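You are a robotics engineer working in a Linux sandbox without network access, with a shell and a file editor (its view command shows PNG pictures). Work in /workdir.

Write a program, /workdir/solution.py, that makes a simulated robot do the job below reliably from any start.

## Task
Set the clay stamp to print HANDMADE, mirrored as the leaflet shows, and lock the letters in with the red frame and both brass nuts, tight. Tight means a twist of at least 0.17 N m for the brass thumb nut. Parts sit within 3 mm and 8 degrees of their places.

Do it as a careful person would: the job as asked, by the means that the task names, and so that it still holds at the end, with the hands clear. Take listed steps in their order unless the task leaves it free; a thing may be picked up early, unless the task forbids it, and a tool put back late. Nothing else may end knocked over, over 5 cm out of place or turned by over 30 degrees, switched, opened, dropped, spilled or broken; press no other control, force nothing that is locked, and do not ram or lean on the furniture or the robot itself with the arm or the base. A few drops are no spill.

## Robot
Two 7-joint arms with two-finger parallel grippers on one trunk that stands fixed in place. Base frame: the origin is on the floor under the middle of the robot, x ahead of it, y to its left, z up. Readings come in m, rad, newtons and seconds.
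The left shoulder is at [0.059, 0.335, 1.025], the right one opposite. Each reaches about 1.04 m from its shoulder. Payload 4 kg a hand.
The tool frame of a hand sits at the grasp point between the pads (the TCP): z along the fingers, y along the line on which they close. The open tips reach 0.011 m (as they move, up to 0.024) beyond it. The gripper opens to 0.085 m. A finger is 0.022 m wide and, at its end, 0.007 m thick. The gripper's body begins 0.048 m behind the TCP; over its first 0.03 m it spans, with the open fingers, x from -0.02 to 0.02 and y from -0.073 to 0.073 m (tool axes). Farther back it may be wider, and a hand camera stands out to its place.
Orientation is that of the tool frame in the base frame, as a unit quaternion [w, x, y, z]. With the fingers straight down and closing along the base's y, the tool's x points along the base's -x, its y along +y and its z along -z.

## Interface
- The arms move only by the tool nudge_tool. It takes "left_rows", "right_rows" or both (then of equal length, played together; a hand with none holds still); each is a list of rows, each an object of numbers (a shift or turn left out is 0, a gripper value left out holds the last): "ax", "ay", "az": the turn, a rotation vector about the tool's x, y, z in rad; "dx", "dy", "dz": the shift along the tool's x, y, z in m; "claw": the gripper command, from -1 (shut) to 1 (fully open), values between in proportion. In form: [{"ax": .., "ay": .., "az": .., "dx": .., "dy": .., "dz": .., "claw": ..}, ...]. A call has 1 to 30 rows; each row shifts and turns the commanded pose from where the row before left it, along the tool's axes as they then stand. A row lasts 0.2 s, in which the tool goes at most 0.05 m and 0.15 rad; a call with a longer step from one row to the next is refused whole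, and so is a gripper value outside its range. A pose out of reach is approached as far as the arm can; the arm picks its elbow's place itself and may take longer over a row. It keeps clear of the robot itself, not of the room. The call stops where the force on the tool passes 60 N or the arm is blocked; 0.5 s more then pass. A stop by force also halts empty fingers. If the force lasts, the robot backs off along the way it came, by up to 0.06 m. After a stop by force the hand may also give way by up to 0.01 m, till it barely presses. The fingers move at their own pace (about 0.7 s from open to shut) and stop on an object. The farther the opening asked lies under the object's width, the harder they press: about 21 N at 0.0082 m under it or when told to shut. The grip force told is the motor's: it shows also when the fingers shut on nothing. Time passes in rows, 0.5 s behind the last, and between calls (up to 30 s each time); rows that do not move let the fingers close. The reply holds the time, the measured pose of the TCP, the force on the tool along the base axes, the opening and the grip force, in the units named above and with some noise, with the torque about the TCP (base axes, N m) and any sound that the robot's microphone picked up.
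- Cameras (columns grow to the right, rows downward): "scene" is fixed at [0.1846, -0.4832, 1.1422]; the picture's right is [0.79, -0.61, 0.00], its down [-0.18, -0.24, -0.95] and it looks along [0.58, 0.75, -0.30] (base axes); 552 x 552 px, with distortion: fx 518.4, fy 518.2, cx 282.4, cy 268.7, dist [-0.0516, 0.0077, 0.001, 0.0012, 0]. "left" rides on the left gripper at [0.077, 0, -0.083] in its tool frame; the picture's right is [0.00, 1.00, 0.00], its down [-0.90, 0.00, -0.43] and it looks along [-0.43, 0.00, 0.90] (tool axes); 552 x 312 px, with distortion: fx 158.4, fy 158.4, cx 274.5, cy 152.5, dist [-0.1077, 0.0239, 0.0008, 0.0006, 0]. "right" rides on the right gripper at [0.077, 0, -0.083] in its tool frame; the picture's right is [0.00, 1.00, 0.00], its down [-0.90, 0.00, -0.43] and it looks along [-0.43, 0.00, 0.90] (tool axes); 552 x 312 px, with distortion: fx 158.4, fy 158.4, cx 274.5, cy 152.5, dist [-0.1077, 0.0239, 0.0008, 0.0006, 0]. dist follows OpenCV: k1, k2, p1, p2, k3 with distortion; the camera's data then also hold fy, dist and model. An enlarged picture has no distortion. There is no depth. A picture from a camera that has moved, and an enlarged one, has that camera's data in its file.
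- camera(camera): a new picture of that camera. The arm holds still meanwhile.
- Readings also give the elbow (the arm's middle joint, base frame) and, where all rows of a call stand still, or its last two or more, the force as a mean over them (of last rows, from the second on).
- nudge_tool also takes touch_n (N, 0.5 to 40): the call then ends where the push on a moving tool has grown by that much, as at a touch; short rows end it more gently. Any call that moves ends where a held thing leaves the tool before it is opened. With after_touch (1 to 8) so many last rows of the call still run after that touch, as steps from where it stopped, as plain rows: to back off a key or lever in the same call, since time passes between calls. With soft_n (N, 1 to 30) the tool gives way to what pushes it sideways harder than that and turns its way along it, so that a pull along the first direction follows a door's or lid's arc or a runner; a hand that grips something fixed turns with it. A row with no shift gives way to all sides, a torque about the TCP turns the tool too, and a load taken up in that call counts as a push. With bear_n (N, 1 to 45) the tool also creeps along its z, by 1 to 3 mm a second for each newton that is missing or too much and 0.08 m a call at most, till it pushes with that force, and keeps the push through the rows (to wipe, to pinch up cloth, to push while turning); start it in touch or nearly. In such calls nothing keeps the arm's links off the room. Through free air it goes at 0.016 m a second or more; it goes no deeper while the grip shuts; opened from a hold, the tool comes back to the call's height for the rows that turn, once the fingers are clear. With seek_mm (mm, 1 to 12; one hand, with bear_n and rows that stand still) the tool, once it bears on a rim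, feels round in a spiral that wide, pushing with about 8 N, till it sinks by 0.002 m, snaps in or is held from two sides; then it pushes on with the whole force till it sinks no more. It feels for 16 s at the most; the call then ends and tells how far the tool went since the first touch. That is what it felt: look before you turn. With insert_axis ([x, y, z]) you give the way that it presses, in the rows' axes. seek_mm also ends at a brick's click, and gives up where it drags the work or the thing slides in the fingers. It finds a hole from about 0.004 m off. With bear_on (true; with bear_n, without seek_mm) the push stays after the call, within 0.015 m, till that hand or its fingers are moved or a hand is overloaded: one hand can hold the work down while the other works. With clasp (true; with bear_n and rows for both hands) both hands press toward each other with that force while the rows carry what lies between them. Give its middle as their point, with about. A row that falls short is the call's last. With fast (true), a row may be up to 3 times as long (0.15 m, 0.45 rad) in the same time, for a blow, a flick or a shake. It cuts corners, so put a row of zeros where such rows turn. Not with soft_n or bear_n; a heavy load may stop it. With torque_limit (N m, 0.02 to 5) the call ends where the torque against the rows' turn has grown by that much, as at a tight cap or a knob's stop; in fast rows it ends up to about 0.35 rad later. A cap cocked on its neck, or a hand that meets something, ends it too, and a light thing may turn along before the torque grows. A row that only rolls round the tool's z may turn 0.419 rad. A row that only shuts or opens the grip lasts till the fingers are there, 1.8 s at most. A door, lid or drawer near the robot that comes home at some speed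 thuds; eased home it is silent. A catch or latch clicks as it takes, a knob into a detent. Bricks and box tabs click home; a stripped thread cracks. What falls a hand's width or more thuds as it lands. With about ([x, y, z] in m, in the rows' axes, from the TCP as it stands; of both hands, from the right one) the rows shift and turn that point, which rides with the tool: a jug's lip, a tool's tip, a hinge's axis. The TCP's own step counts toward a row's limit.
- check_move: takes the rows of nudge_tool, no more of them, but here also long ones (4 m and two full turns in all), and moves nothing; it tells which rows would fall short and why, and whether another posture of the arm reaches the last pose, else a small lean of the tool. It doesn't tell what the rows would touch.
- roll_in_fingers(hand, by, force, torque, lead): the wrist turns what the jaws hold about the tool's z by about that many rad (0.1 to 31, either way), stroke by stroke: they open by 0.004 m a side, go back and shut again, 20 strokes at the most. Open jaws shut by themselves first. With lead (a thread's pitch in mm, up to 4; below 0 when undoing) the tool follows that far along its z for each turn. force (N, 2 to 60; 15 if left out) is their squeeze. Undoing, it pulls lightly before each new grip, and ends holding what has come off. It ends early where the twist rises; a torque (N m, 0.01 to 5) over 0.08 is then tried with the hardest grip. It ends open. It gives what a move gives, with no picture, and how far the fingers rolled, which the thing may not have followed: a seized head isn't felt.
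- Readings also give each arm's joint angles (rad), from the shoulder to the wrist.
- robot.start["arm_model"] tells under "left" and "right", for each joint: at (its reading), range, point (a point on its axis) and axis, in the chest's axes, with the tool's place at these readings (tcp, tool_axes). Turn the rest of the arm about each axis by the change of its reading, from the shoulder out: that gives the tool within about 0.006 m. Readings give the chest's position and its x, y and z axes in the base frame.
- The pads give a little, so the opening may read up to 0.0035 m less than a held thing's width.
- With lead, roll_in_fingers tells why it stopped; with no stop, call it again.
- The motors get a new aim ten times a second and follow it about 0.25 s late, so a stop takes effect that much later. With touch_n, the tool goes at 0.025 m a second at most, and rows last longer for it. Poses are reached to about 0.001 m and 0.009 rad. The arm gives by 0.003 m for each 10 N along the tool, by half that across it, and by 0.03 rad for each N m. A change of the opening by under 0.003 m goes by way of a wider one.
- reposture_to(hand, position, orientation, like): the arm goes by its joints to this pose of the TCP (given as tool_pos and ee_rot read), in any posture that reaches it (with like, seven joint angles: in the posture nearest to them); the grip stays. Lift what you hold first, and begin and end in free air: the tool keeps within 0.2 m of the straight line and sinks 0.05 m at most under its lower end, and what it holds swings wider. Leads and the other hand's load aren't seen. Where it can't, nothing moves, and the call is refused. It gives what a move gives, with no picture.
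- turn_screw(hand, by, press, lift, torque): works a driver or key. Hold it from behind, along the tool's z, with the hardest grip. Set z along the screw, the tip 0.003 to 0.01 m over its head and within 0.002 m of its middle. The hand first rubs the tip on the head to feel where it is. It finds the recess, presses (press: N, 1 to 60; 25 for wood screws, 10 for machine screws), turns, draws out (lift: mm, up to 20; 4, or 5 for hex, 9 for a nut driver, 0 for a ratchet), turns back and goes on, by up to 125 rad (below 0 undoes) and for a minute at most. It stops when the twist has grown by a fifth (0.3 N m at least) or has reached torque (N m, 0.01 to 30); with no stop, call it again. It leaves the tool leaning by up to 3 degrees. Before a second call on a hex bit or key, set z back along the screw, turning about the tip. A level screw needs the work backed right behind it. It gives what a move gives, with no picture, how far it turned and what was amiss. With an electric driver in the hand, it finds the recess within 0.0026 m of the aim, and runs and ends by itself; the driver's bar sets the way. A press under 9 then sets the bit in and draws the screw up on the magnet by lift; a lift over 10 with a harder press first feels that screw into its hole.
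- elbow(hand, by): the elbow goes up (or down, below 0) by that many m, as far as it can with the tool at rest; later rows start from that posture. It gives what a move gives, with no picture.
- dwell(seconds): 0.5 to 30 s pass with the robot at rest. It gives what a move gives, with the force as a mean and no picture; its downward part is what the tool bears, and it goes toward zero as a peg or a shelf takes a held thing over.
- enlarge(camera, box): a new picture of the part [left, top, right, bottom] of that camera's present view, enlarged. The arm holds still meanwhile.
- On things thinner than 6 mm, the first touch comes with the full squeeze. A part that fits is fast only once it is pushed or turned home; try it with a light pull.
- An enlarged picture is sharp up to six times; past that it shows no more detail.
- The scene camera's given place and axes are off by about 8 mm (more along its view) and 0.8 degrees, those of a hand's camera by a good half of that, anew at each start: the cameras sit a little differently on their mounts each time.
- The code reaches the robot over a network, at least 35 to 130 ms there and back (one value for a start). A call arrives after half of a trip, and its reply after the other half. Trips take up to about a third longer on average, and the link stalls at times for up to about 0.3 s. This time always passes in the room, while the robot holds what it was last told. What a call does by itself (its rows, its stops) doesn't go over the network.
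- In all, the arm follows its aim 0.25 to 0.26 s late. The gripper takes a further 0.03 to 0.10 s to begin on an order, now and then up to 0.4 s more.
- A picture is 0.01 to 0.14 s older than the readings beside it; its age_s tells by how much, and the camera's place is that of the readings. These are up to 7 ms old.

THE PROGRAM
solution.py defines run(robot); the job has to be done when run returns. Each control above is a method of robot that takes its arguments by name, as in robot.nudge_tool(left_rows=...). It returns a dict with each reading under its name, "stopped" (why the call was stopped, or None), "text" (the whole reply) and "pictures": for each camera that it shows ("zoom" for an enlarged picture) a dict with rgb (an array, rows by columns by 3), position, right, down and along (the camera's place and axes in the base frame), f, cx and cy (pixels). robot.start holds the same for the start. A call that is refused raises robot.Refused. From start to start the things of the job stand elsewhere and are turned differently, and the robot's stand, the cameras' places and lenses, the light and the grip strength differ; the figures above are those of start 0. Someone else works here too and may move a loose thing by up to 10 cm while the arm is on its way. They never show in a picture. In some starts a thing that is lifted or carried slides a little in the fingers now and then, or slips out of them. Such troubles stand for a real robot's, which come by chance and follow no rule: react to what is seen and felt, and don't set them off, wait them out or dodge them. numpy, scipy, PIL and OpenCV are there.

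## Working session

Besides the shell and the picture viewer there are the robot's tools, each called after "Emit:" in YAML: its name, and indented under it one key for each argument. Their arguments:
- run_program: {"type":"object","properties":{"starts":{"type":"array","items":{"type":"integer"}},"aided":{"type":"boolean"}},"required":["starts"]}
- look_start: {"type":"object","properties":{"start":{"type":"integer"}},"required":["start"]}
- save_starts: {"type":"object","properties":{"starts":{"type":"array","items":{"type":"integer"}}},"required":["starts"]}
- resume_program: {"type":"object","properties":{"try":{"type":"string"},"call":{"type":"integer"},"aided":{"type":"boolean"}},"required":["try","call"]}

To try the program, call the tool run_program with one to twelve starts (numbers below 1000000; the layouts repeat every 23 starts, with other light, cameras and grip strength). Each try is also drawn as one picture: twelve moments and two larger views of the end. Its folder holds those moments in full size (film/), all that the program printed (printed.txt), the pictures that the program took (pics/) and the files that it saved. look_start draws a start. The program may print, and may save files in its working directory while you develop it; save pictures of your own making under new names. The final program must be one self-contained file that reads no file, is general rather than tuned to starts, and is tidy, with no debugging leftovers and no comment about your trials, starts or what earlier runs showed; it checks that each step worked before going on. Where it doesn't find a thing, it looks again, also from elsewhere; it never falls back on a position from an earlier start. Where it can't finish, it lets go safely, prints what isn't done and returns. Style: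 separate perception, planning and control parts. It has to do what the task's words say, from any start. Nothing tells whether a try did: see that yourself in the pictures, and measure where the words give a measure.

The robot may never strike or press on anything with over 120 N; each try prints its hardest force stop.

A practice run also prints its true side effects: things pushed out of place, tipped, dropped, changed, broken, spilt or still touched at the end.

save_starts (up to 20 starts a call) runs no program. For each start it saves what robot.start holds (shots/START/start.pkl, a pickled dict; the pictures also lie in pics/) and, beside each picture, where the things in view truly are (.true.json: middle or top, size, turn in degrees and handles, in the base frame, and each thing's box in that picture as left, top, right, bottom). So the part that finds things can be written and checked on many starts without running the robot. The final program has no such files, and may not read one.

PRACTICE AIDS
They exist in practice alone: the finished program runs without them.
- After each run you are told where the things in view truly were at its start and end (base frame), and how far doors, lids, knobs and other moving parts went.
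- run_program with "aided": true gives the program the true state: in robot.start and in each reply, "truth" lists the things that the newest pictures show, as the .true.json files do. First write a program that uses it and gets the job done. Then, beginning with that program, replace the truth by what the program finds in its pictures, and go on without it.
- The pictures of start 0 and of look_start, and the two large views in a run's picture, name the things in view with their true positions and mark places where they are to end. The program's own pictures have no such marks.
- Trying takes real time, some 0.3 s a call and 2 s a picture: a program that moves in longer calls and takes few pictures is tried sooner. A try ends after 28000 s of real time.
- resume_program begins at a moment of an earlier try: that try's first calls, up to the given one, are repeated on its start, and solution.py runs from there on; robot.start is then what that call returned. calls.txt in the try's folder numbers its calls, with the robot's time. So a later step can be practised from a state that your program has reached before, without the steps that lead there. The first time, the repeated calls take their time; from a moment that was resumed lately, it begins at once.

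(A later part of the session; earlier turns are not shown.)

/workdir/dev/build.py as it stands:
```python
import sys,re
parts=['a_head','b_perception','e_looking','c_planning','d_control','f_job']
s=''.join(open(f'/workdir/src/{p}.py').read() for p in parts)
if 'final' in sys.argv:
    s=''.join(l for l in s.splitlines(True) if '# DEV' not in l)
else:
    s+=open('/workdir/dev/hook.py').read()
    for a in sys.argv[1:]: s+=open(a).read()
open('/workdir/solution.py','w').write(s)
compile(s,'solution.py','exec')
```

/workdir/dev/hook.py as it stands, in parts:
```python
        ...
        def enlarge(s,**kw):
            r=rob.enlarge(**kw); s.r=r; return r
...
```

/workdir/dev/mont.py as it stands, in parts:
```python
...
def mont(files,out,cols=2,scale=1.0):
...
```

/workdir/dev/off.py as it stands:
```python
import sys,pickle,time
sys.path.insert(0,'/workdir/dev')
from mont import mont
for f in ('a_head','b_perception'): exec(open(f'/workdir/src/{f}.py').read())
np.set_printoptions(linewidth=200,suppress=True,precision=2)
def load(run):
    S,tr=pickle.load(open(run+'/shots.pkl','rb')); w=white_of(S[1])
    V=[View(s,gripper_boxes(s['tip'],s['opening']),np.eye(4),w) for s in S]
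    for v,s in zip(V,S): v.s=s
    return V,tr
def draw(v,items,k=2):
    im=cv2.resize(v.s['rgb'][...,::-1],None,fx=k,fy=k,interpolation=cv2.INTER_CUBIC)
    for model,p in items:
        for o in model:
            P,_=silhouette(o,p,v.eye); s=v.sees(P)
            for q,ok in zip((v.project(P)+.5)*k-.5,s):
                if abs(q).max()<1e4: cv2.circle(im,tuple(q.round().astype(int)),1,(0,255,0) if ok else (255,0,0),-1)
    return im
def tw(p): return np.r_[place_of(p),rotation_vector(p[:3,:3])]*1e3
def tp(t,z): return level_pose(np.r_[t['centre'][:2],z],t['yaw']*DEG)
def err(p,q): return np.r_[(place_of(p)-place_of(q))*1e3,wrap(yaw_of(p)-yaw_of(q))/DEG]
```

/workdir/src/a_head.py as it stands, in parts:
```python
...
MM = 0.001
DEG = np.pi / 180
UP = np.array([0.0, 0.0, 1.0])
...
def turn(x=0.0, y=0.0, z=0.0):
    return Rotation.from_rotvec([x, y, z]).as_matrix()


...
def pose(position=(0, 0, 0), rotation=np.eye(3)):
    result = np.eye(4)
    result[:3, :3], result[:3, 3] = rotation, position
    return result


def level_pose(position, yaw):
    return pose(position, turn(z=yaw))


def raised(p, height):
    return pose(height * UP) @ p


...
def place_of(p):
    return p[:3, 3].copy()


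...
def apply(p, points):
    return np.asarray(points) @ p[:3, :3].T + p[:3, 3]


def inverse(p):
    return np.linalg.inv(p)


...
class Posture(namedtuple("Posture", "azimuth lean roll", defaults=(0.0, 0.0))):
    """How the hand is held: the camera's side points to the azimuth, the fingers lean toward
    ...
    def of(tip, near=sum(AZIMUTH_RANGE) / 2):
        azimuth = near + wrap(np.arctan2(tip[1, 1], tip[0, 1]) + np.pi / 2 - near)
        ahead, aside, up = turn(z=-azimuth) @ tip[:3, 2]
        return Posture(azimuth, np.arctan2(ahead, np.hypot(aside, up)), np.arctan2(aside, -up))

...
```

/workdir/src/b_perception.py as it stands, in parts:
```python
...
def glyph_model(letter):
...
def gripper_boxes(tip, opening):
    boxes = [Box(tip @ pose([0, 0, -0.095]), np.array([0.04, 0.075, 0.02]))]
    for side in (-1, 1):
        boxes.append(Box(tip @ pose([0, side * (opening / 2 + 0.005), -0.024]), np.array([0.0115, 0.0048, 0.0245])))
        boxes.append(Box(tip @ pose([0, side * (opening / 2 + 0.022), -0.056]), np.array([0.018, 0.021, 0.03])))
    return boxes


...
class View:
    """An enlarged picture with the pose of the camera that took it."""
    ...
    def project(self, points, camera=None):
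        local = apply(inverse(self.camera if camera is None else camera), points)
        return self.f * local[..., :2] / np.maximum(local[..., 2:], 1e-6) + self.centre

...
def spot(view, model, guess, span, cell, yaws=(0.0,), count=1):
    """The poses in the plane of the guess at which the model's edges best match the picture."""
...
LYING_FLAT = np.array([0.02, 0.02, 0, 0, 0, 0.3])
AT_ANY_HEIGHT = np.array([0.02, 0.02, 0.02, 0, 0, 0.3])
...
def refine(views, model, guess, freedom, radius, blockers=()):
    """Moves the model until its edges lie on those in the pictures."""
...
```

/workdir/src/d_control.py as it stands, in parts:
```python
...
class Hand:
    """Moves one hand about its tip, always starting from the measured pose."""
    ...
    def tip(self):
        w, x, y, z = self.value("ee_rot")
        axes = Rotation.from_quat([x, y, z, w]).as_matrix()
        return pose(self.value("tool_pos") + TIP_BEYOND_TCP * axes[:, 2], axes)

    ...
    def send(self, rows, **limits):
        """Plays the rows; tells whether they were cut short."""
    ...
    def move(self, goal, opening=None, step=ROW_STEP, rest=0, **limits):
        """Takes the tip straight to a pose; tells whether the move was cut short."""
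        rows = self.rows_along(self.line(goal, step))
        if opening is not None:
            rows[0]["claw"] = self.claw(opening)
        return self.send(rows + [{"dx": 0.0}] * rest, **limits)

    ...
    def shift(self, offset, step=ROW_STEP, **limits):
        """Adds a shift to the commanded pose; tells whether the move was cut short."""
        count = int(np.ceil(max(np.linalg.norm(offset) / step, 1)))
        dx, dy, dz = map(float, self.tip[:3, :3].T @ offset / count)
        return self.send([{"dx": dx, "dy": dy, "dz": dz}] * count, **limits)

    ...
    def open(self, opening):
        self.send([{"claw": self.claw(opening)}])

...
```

```bash
cd /workdir; cat runs/016_start4/printed.txt | head -60; ls runs/016_start4 | head
```

```text
  tuck [0.2418 0.4932 1.3664] [0.1997 0.3423 1.4224]
  tuck [0.3584 0.5861 1.1722] [0.3808 0.42   1.277 ]
mount [ 1.1  1.2 -6.  -4.9  4.1  0.2] table 0.7398 NDAEMHKAD
  hold [-0.27 -0.21 -0.  ] dz -1.38
  slide [-0.01 -0.01 -0.03] 0.92
  hover [-0.09 -0.22  1.63] step [ 0.44 -0.35 -0.96] [-0.6  0.5  3. ] end [ 0.44 -0.35 -0.96] [-0.6  0.5  3. ]
  slide [-0.01  0.   -0.05] 0.94
  hover [ 0.21 -0.12  1.53] step [-0.26  0.08 -2.77] [-0.3 -0.3  0.1] end [ 0.21 -0.22 -6.17] [-0.3  1.   1.1]
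  check [ 0.4   0.35 -0.67] -0.3 1.0
letter 1 (H): done at 110 s
  hold [-0.65  0.39  0.  ] dz 5.12
  slide [ 0.16 -0.05  1.02] 0.91
  hover [-0.3  -0.23  0.38] step [ 0.15 -0.36 -0.9 ] [-1.5  1.4  3.5] end [ 0.15 -0.36 -0.9 ] [-1.5  1.4  3.5]
  slide [ 0.18 -0.05  1.25] 0.89
letter 2 (A): the block has slid in the fingers
  hold [-0.01 -0.03  0.  ] dz 5.57
  slide [ 0.1  -0.03  0.53] 0.96
  hover [ 0.19 -0.05  1.49] step [ 0.1  -0.13 -2.78] [0.  0.  0.6] end [ 0.3  -0.13 -2.68] [-0.5 -0.4 -1. ]
  slide [-0.03  0.05 -0.35] 0.96
  hover [-0.01 -0.35  1.59] step [ 0.67 -0.22 -0.88] [-1.2 -0.4  2.1] end [-0.01 -0.05 -2.01] [-0.3 -0.2  0.7]
  slide [0.1  0.02 0.45] 0.96
  hover [-0.13 -0.25  1.59] step [ 0.69  0.32 -0.69] [-0.9  0.   3. ] end [ 0.69  0.32 -0.69] [-0.9  0.   3. ]
  slide [0.1  0.01 0.52] 0.96
  hover [-0.06 -0.46  0.29] step [-0.02 -0.39 -0.19] [-0.8  0.1  2.6] end [-0.02 -0.39 -0.19] [-0.8  0.1  2.6]
  slide [0.11 0.01 0.62] 0.98
  hover [-0.17 -0.21  1.29] step [ 0.11 -0.11 -0.81] [-1.3 -0.3  2. ] end [-0.26 -0.17 -1.58] [-0.1 -0.1  0.1]
  slide [0.12 0.02 0.64] 0.93
  hover [-0.28  0.18  1.35] step [ 0.22  0.18 -3.35] [-0.3 -0.2 -0.7] end [ 0.52  0.28 -6.15] [0.8 0.  1.4]
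  check [ 0.  -0.3 -2.9] 0.1 1.0
letter 2 (A): done at 268 s
  hold [ 0.18 -0.05 -0.  ] dz -1.29
  slide [0.02 0.02 0.15] 0.94
  hover [ 0.27 -0.09  1.12] step [ 0.93  0.81 -0.88] [-0.8  0.3  2.1] end [ 0.67  0.71 -0.98] [-0.2 -0.1  1.6]
  slide [0.03 0.03 0.2 ] 0.96
  hover [ 0.08 -0.06  1.  ] step [-0.02 -0.22 -3.01] [ 1.1  0.5 -0.9] end [-0.09  0.27 -6.21] [-0.1 -0.1  2. ]
  check [-0.25 -0.15 -2.4 ] 0.4 1.0
letter 3 (N): done at 316 s
  hold [ 0.45 -0.05  0.  ] dz -0.13
  slide [-0.5  -0.05 -1.58] 1.0
letter 4 (D): the block has slid in the fingers
  hold [ 0.24 -0.04  0.  ] dz -1.54
  slide [0.   0.   0.06] 0.97
  hover [-0.14 -0.03  1.14] step [ 0.36  0.17 -3.46] [-0.1 -0.3  0.1] end [ 0.09  0.34 -5.65] [-0.7 -0.9  1.1]
  check [-0.15  0.33 -3.59] -0.1 1.0
letter 4 (D): the block does not sit in its pocket
  hold [ 0.09 -0.09 -0.  ] dz 0.04
  slide [-0.65  0.2   2.23] 0.95
letter 4 (D): the block has slid in the fingers
  hold [ 0.12 -0.13  0.  ] dz -1.26
  slide [-4.14 -0.11  2.41] 0.9
letter 4 (D): the block has slid in the fingers
Not done: letter 4 (D) failed
max elbow y 0.5861 max jump 0.203
calls.txt
film
film.png
pics
printed.txt
shots.pkl
solution.py
states.pkl
```

View /workdir/runs/016_start4/film.png

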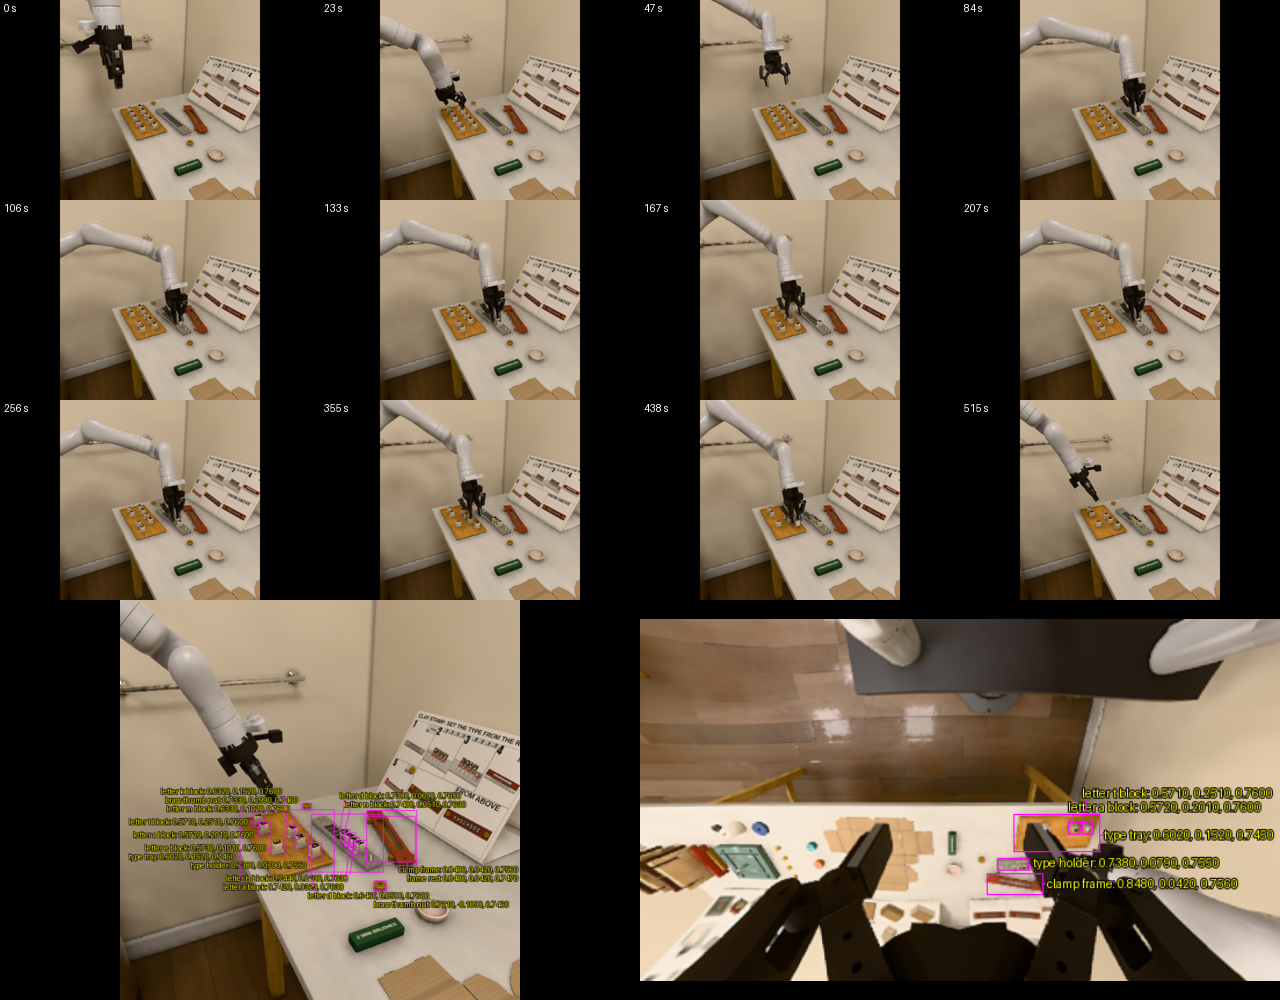

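```bash
cd /workdir; cat dev/mont.py; cat >> dev/off.py <<'E'
def load2(run):
    S=pickle.load(open(run+'/shots.pkl','rb')); V=[]
    for s in S:
        s['rgb']=cv2.imdecode(s['rgb'],1)
        v=View(s,gripper_boxes(s['tip'],s['opening']),s['error'],s['white']); v.s=s; V.append(v)
    return V
E
cat > dev/t8.py <<'E'
from off import *
V=load2('runs/016_start4')
print([(i,v.s['tag'],round(v.s['t'])) for i,v in enumerate(V)])
E
python3 dev/t8.py
```

```text
import sys,cv2,numpy as np
def mont(files,out,cols=2,scale=1.0):
    ims=[cv2.imread(f) if isinstance(f,str) else f for f in files]
    ims=[cv2.resize(i,None,fx=scale,fy=scale,interpolation=cv2.INTER_CUBIC if scale>1 else cv2.INTER_AREA) for i in ims]
    h=max(i.shape[0] for i in ims); w=max(i.shape[1] for i in ims)
    rows=(len(ims)+cols-1)//cols
    M=np.zeros((rows*h,cols*w,3),np.uint8)
    for k,i in enumerate(ims):
        M[k//cols*h:k//cols*h+i.shape[0],k%cols*w:k%cols*w+i.shape[1]]=i
    cv2.imwrite(out,M)
if __name__=='__main__':
    mont(sys.argv[4:],sys.argv[1],int(sys.argv[2]),float(sys.argv[3]))
[(0, 'wide_view', 13), (1, 'calibrate', 16), (2, 'calibrate', 18), (3, 'calibrate', 22), (4, 'calibrate', 26), (5, 'calibrate', 28), (6, 'calibrate', 32), (7, 'calibrate', 37), (8, 'calibrate', 39), (9, 'calibrate', 43), (10, 'calibrate', 47), (11, 'wide_view', 56), (12, 'survey_tray', 59), (13, 'survey_tray', 59), (14, 'wide_view', 62), (15, 'inspect_block', 71), (16, 'pick', 78), (17, 'look_at_pocket', 84), (18, 'measure_held', 87), (19, 'measure_held', 95), (20, 'check_letter', 110), (21, 'inspect_block', 113), (22, 'pick', 122), (23, 'look_at_pocket', 126), (24, 'measure_held', 130), (25, 'measure_held', 144), (26, 'wide_view', 157), (27, 'survey_tray', 160), (28, 'survey_tray', 160), (29, 'inspect_block',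 166), (30, 'pick', 173), (31, 'look_at_pocket', 176), (32, 'measure_held', 180), (33, 'measure_held', 198), (34, 'measure_held', 215), (35, 'measure_held', 221), (36, 'measure_held', 237), (37, 'measure_held', 251), (38, 'check_letter', 268), (39, 'inspect_block', 272), (40, 'pick', 279), (41, 'look_at_pocket', 284), (42, 'measure_held', 288), (43, 'measure_held', 300), (44, 'check_letter', 316), (45, 'inspect_block', 325), (46, 'pick', 332), (47, 'look_at_pocket', 343), (48, 'measure_held', 347), (49, 'wide_view', 361), (50, 'survey_tray', 363), (51, 'survey_tray', 363), (52, 'inspect_block', 370), (53, 'pick', 378), (54, 'look_at_pocket', 381), (55, 'measure_held', 384), (56, 'check_letter', 394), (57, 'inspect_block', 404), (58, 'wide_view', 409), (59, 'inspect_block', 415), (60, 'pick', 422), (61, 'look_at_pocket', 431), (62, 'measure_held', 434), (63, 'wide_view', 447), (64, 'survey_tray', 450), (65, 'survey_tray', 450), (66, 'inspect_block', 457), (67, 'pick', 466), (68, 'look_at_pocket', 470), (69, 'wide_view', 474), (70, 'look_at_pocket', 482), (71, 'wide_view', 486), (72, 'look_at_pocket', 494), (73, 'measure_held', 498), (74, 'wide_view', 511), (75, 'survey_tray', 513), (76, 'survey_tray', 513)]
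```

```bash
cd /workdir; cat > dev/t8.py <<'E'
from off import *
V=load2('runs/016_start4')
mont([V[i].s['rgb'][...,::-1] for i in (16,17,18,22,23,24,46,48,56,62,72,73)],'pics/m1.png',3,0.9)
E
python3 dev/t8.py
```

```text
(no output)
```

View /workdir/pics/m1.png

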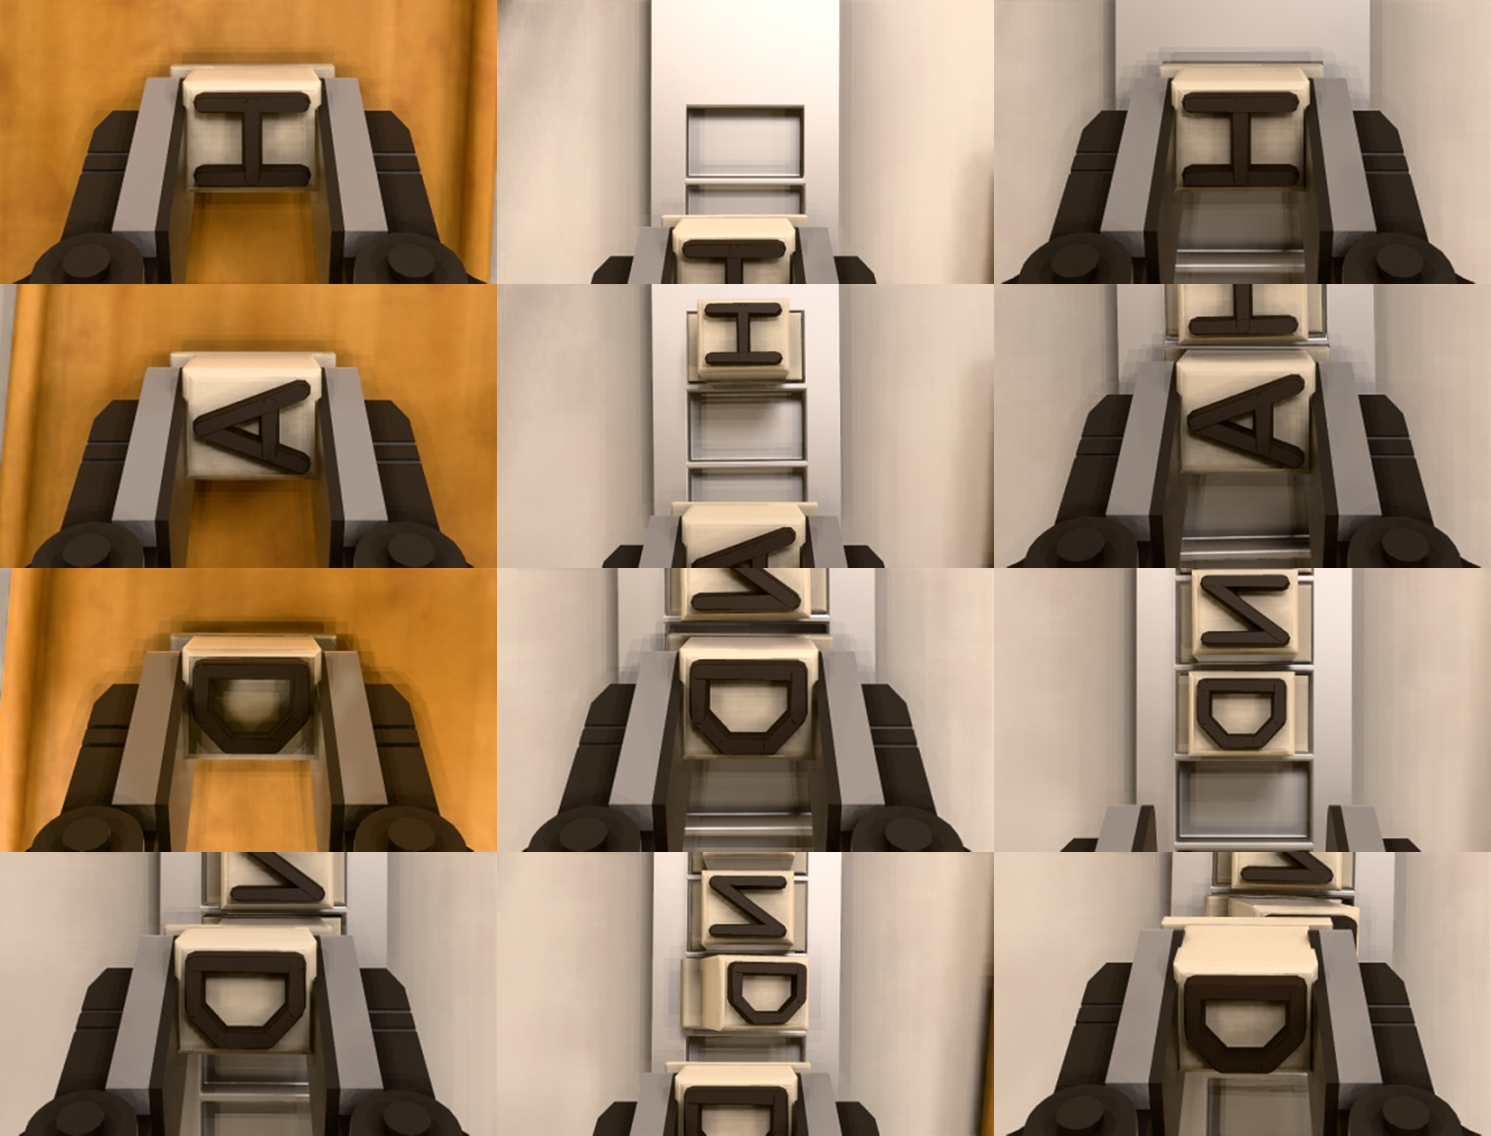

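```bash
cd /workdir; cat > dev/t8.py <<'E'
from off import *
V=load2('runs/016_start4')
ims=[]
def boxlines(v,p,im,k):
    for (w,d,z) in ((16,20,28.1),(16,28,5),(16,28,0)):
        P=apply(p,np.array([[w/2,d/2,z],[w/2,-d/2,z],[-w/2,-d/2,z],[-w/2,d/2,z]])*MM)
        q=((v.project(P)+.5)*k-.5)
        cv2.polylines(im,[(q*16).round().astype(np.int32)],True,(0,0,255),1,cv2.LINE_AA,4)
for i,L in ((16,'H'),(22,'A'),(30,'A'),(40,'N'),(46,'D'),(53,'D')):
    v=V[i]; tip=v.s['tip']; po=Posture.of(tip)
    c=place_of(tip)+turn(z=po.azimuth)@[1.3*MM,0,0]; g=level_pose([*c[:2],0.7445],po.azimuth)
    m=glyph_model(L)
    (_,r),=spot(v,m,g,5*MM,.4*MM,np.arange(-9,10,3)*DEG)
    f=refine([v],m,r,LYING_FLAT,MM); f2=refine([v],m,f.pose,AT_ANY_HEIGHT,MM)
    print(L,np.degrees(po).round(1),tw(inverse(g)@f.pose),f.agreement,tw(inverse(g)@f2.pose),f2.agreement, v.eye-c)
    im=draw(v,[(m,f.pose)],4); boxlines(v,f.pose,im,4)
    ims.append(im[200:950,650:1600])
mont(ims,'pics/m1.png',3,0.6)
E
python3 dev/t8.py
```

```text
H [-86.6  25.3  -0.1] [-0.57 -0.36  0.    0.    0.    2.75] 0.9545454545454546 [-0.81 -0.36 -1.31  0.    0.    2.92] 0.9696969696969697 [ 0.   -0.02  0.14]
A [-84.4  25.5  -0.1] [-0.4   0.39  0.    0.    0.   21.55] 0.8444444444444444 [ 0.51  0.    5.04  0.    0.   21.53] 0.9333333333333333 [ 0.   -0.02  0.14]
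A [-86.5  25.6  -0.5] [-0.39  0.02  0.    0.    0.    8.29] 0.8222222222222222 [ 0.23  0.21  5.14  0.    0.   11.06] 0.9555555555555556 [ 0.   -0.02  0.14]
N [-87.2  25.8   0. ] [-0.21  0.14  0.    0.    0.   -0.55] 0.9857142857142858 [-0.43  0.13 -1.38  0.    0.   -1.  ] 0.9857142857142858 [ 0.   -0.02  0.14]
D [95.2 25.6  0.1] [ 0.45  0.1   0.    0.    0.   -0.46] 0.9875 [ 0.41  0.09 -0.21  0.    0.    0.48] 0.9625 [-0.    0.02  0.14]
D [-85.7  25.6  -0.2] [-0.17 -0.05  0.    0.    0.   10.74] 0.9875 [-0.45 -0.1  -1.87  0.    0.   14.39] 0.9875 [ 0.   -0.02  0.14]
```

View /workdir/pics/m1.png

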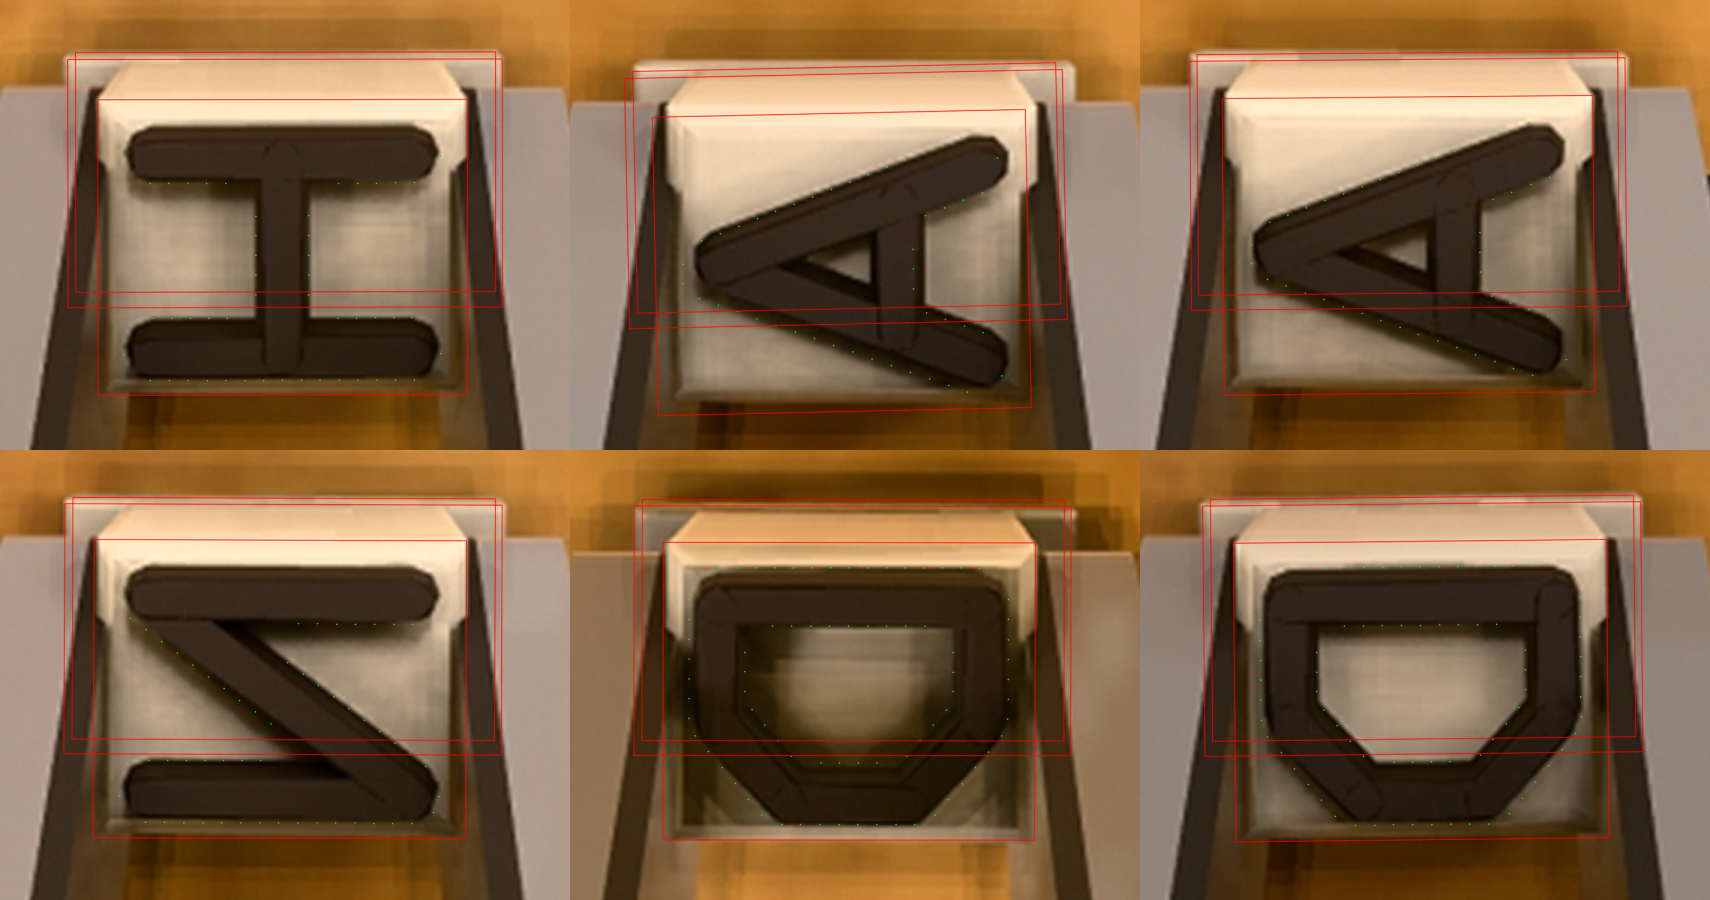

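```bash
cd /workdir; grep -n enlarge runs/016_start4/calls.txt | sed -n '17,30p'; cat > dev/x1.py <<'E'
def run(robot):
    np.set_printoptions(suppress=True,precision=2,linewidth=200)
    hand=Hand(robot,'left')
    level=raised(hand.tip,-2.5*MM)
    import time
    for off in [(0,0),(1.2,0),(0,1.2),(-1.2,-1.2),(1.5,-1.5),(0,-1.2),(-1.5,1)]:
        g=pose(np.r_[off,0]*MM)@level
        hand.move(raised(g,3*MM)); hand.move(raised(g,1*MM))
        t0=hand.reading['time_s']; p0=hand.position
        ax=[float(a) for a in hand.tip[:3,:3].T@-UP]
        hand.send([{'dx':0.}]*3,bear_n=6,seek_mm=3,insert_axis=ax)
        r=hand.reading
        print(off,(p0-place_of(level))*1e3,'->',(hand.position-place_of(level))*1e3,r['left_ft_force'],round(r['time_s']-t0,1),r['stopped'],[l for l in r['text'].split('\n') if not l.startswith(('left_','right_','chest','time_s'))])
        robot.enlarge(camera='left',box=[220,120,330,182])
        hand.shift(8*MM*UP,step=2*MM)
E
python3 dev/build.py dev/x1.py
```

```text
52:52 78.4 s enlarge
56:56 83.8 s enlarge
60:60 87.4 s enlarge
69:69 95.0 s enlarge
84:84 110.0 s enlarge
87:87 113.2 s enlarge
96:96 122.6 s enlarge
99:99 126.2 s enlarge
103:103 129.8 s enlarge
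119:119 144.6 s enlarge
128:128 157.2 s enlarge
130:130 159.6 s enlarge
131:131 160.0 s enlarge
136:136 166.6 s enlarge
```

Emit:
resume_program:
  try: "016_start4"
  call: 103

```text
start 4: the program ran to its end; ended at 200 s after 35 calls; force stops 0; side effects: bs a5 is still touched; picture: runs/017_start4/film.png
truly, at the start (base frame, m): type holder middle [0.738, 0.079, 0.755], turned -86.0 degrees; letter h block middle [0.572, 0.151, 0.76], turned -86.0 degrees; letter a block middle [0.572, 0.201, 0.76], turned -93.0 degrees; letter n block middle [0.631, 0.252, 0.76], turned -87.0 degrees; letter d block middle [0.573, 0.051, 0.76], turned 95.0 degrees; letter m block middle [0.633, 0.102, 0.76], turned -91.0 degrees; letter a block middle [0.633, 0.052, 0.76], turned -84.0 degrees; letter d block middle [0.632, 0.202, 0.76], turned 88.0 degrees; letter e block middle [0.573, 0.101, 0.76], turned -92.0 degrees; clamp frame middle [0.848, 0.042, 0.756], turned -106.0 degrees; brass thumb nut middle [0.733, 0.299, 0.746], turned -95.0 degrees; brass thumb nut middle [0.721, -0.109, 0.746], turned -64.0 degrees; letter t block middle [0.571, 0.251, 0.76], turned -94.0 degrees; letter k block middle [0.632, 0.152, 0.76], turned -85.0 degrees; type tray middle [0.602, 0.152, 0.745], turned -89.0 degrees; brush carton middle [0.64, -0.218, 0.749], turned -2.0 degrees
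truly, at the end (base frame, m): type holder middle [0.74, 0.08, 0.755], turned -85.0 degrees; letter h block middle [0.745, 0.013, 0.763], turned -85.0 degrees; letter a block middle [0.572, 0.201, 0.76], turned -93.0 degrees; letter n block middle [0.631, 0.252, 0.76], turned -87.0 degrees; letter d block middle [0.573, 0.051, 0.76], turned 95.0 degrees; letter m block middle [0.633, 0.102, 0.76], turned -91.0 degrees; letter a block middle [0.744, 0.032, 0.77], turned -86.0 degrees; letter d block middle [0.632, 0.202, 0.76], turned 88.0 degrees; letter e block middle [0.573, 0.101, 0.76], turned -92.0 degrees; clamp frame middle [0.848, 0.042, 0.756], turned -106.0 degrees; brass thumb nut middle [0.733, 0.299, 0.746], turned -95.0 degrees; brass thumb nut middle [0.721, -0.109, 0.746], turned -64.0 degrees; frame rest middle [0.848, 0.042, 0.747], turned -106.0 degrees; letter k block middle [0.632, 0.152, 0.76], turned -85.0 degrees; type tray middle [0.602, 0.152, 0.745], turned -89.0 degrees; trinket dish middle [0.765, -0.215, 0.75], turned -90.0 degrees
 touch: [-0.0035, 0.0006, -0.0062]', 'stopped in row 3 (left hand): it sank and bears again, or is held from two sides; the commanded pose is now the measured one']
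(0, 1.2) [0.05 1.2  2.  ] -> [-0.35  0.81 -6.06] [-0.3, -0.6, 0.7] 4.0 stopped in row 3 (left hand): it sank and bears again, or is held from two sides; the commanded pose is now the measured one ["left joints allow a turn about the tool's z of: [1.745, -4.712]", 'the left tool went since the first touch: [-0.0003, -0.0003, -0.0053]', 'stopped in row 3 (left hand): it sank and bears again, or is held from two sides; the commanded pose is now the measured one']
(-1.2, -1.2) [-0.51 -0.43  0.57] -> [-0.91  0.98 -6.18] [0.8, 0.5, 1.4] 3.9 stopped in row 3 (left hand): it sank and bears again, or is held from two sides; the commanded pose is now the measured one ["left joints allow a turn about the tool's z of: [1.745, -4.712]", 'the left tool went since the first touch: [-0.0008, 0.0014, -0.0059]', 'stopped in row 3 (left hand): it sank and bears again, or is held from two sides; the commanded pose is now the measured one']
(1.5, -1.5) [ 1.07 -2.26  1.43] -> [-0.12  1.33 -5.92] [0.6, -0.9, 2.0] 9.9 stopped in row 3 (left hand): it sank and bears again, or is held from two sides; the commanded pose is now the measured one ["left joints allow a turn about the tool's z of: [1.745, -4.712]", 'the left tool went since the first touch: [-0.0013, 0.0037, -0.0063]', 'stopped in row 3 (left hand): it sank and bears again, or is held from two sides; the commanded pose is now the measured one']
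(0, -1.2) [ 0.25 -2.03  1.57] -> [ 1.93  1.38 -6.1 ] [-0.1, 0.0, 1.9] 10.8 stopped in row 3 (left hand): it sank and bears again, or is held from two sides; the commanded pose is now the measured one ["left joints allow a turn about the tool's z of: [1.745, -4.712]", 'the left tool went since the first touch: [0.0016, 0.0034, -0.0062]', 'stopped in row 3 (left hand): it sank and bears again, or is held from two sides; the commanded pose is now the measured one']
(-1.5, 1) [-1.42  1.03  0.49] -> [ 1.74  1.46 -6.24] [0.3, 0.3, 0.5] 6.7 stopped in row 3 (left hand): it sank and bears again, or is held from two sides; the commanded pose is now the measured one ["left joints allow a turn about the tool's z of: [1.745, -4.712]", 'the left tool went since the first touch: [0.0025, 0.0009, -0.0062]', 'stopped in row 3 (left hand): it sank and bears again, or is held from two sides; the commanded pose is now the measured one']
```

```bash
cd /workdir; cut -c1-110 runs/017_start4/printed.txt; ls runs/017_start4/pics; python3 dev/mont.py pics/m1.png 4 0.75 runs/017_start4/pics/*.png
```

```text
(0, 0) [-1.03 -0.13  1.71] -> [-0.51  0.95 -5.87] [1.1, -0.3, 0.6] 3.8 stopped in row 3 (left hand): it sank a
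(1.2, 0) [ 2.07 -0.39  1.65] -> [-0.92  0.39 -5.94] [1.7, -0.2, 0.8] 6.6 stopped in row 3 (left hand): it sank
(0, 1.2) [0.05 1.2  2.  ] -> [-0.35  0.81 -6.06] [-0.3, -0.6, 0.7] 4.0 stopped in row 3 (left hand): it sank a
(-1.2, -1.2) [-0.51 -0.43  0.57] -> [-0.91  0.98 -6.18] [0.8, 0.5, 1.4] 3.9 stopped in row 3 (left hand): it s
(1.5, -1.5) [ 1.07 -2.26  1.43] -> [-0.12  1.33 -5.92] [0.6, -0.9, 2.0] 9.9 stopped in row 3 (left hand): it s
(0, -1.2) [ 0.25 -2.03  1.57] -> [ 1.93  1.38 -6.1 ] [-0.1, 0.0, 1.9] 10.8 stopped in row 3 (left hand): it sa
(-1.5, 1) [-1.42  1.03  0.49] -> [ 1.74  1.46 -6.24] [0.3, 0.3, 0.5] 6.7 stopped in row 3 (left hand): it sank
125_zoom.json
125_zoom.png
130_zoom.json
130_zoom.png
136_zoom.json
136_zoom.png
142_zoom.json
142_zoom.png
147_zoom.json
147_zoom.png
154_zoom.json
154_zoom.png
160_zoom.json
160_zoom.png
166_zoom.json
166_zoom.png
```

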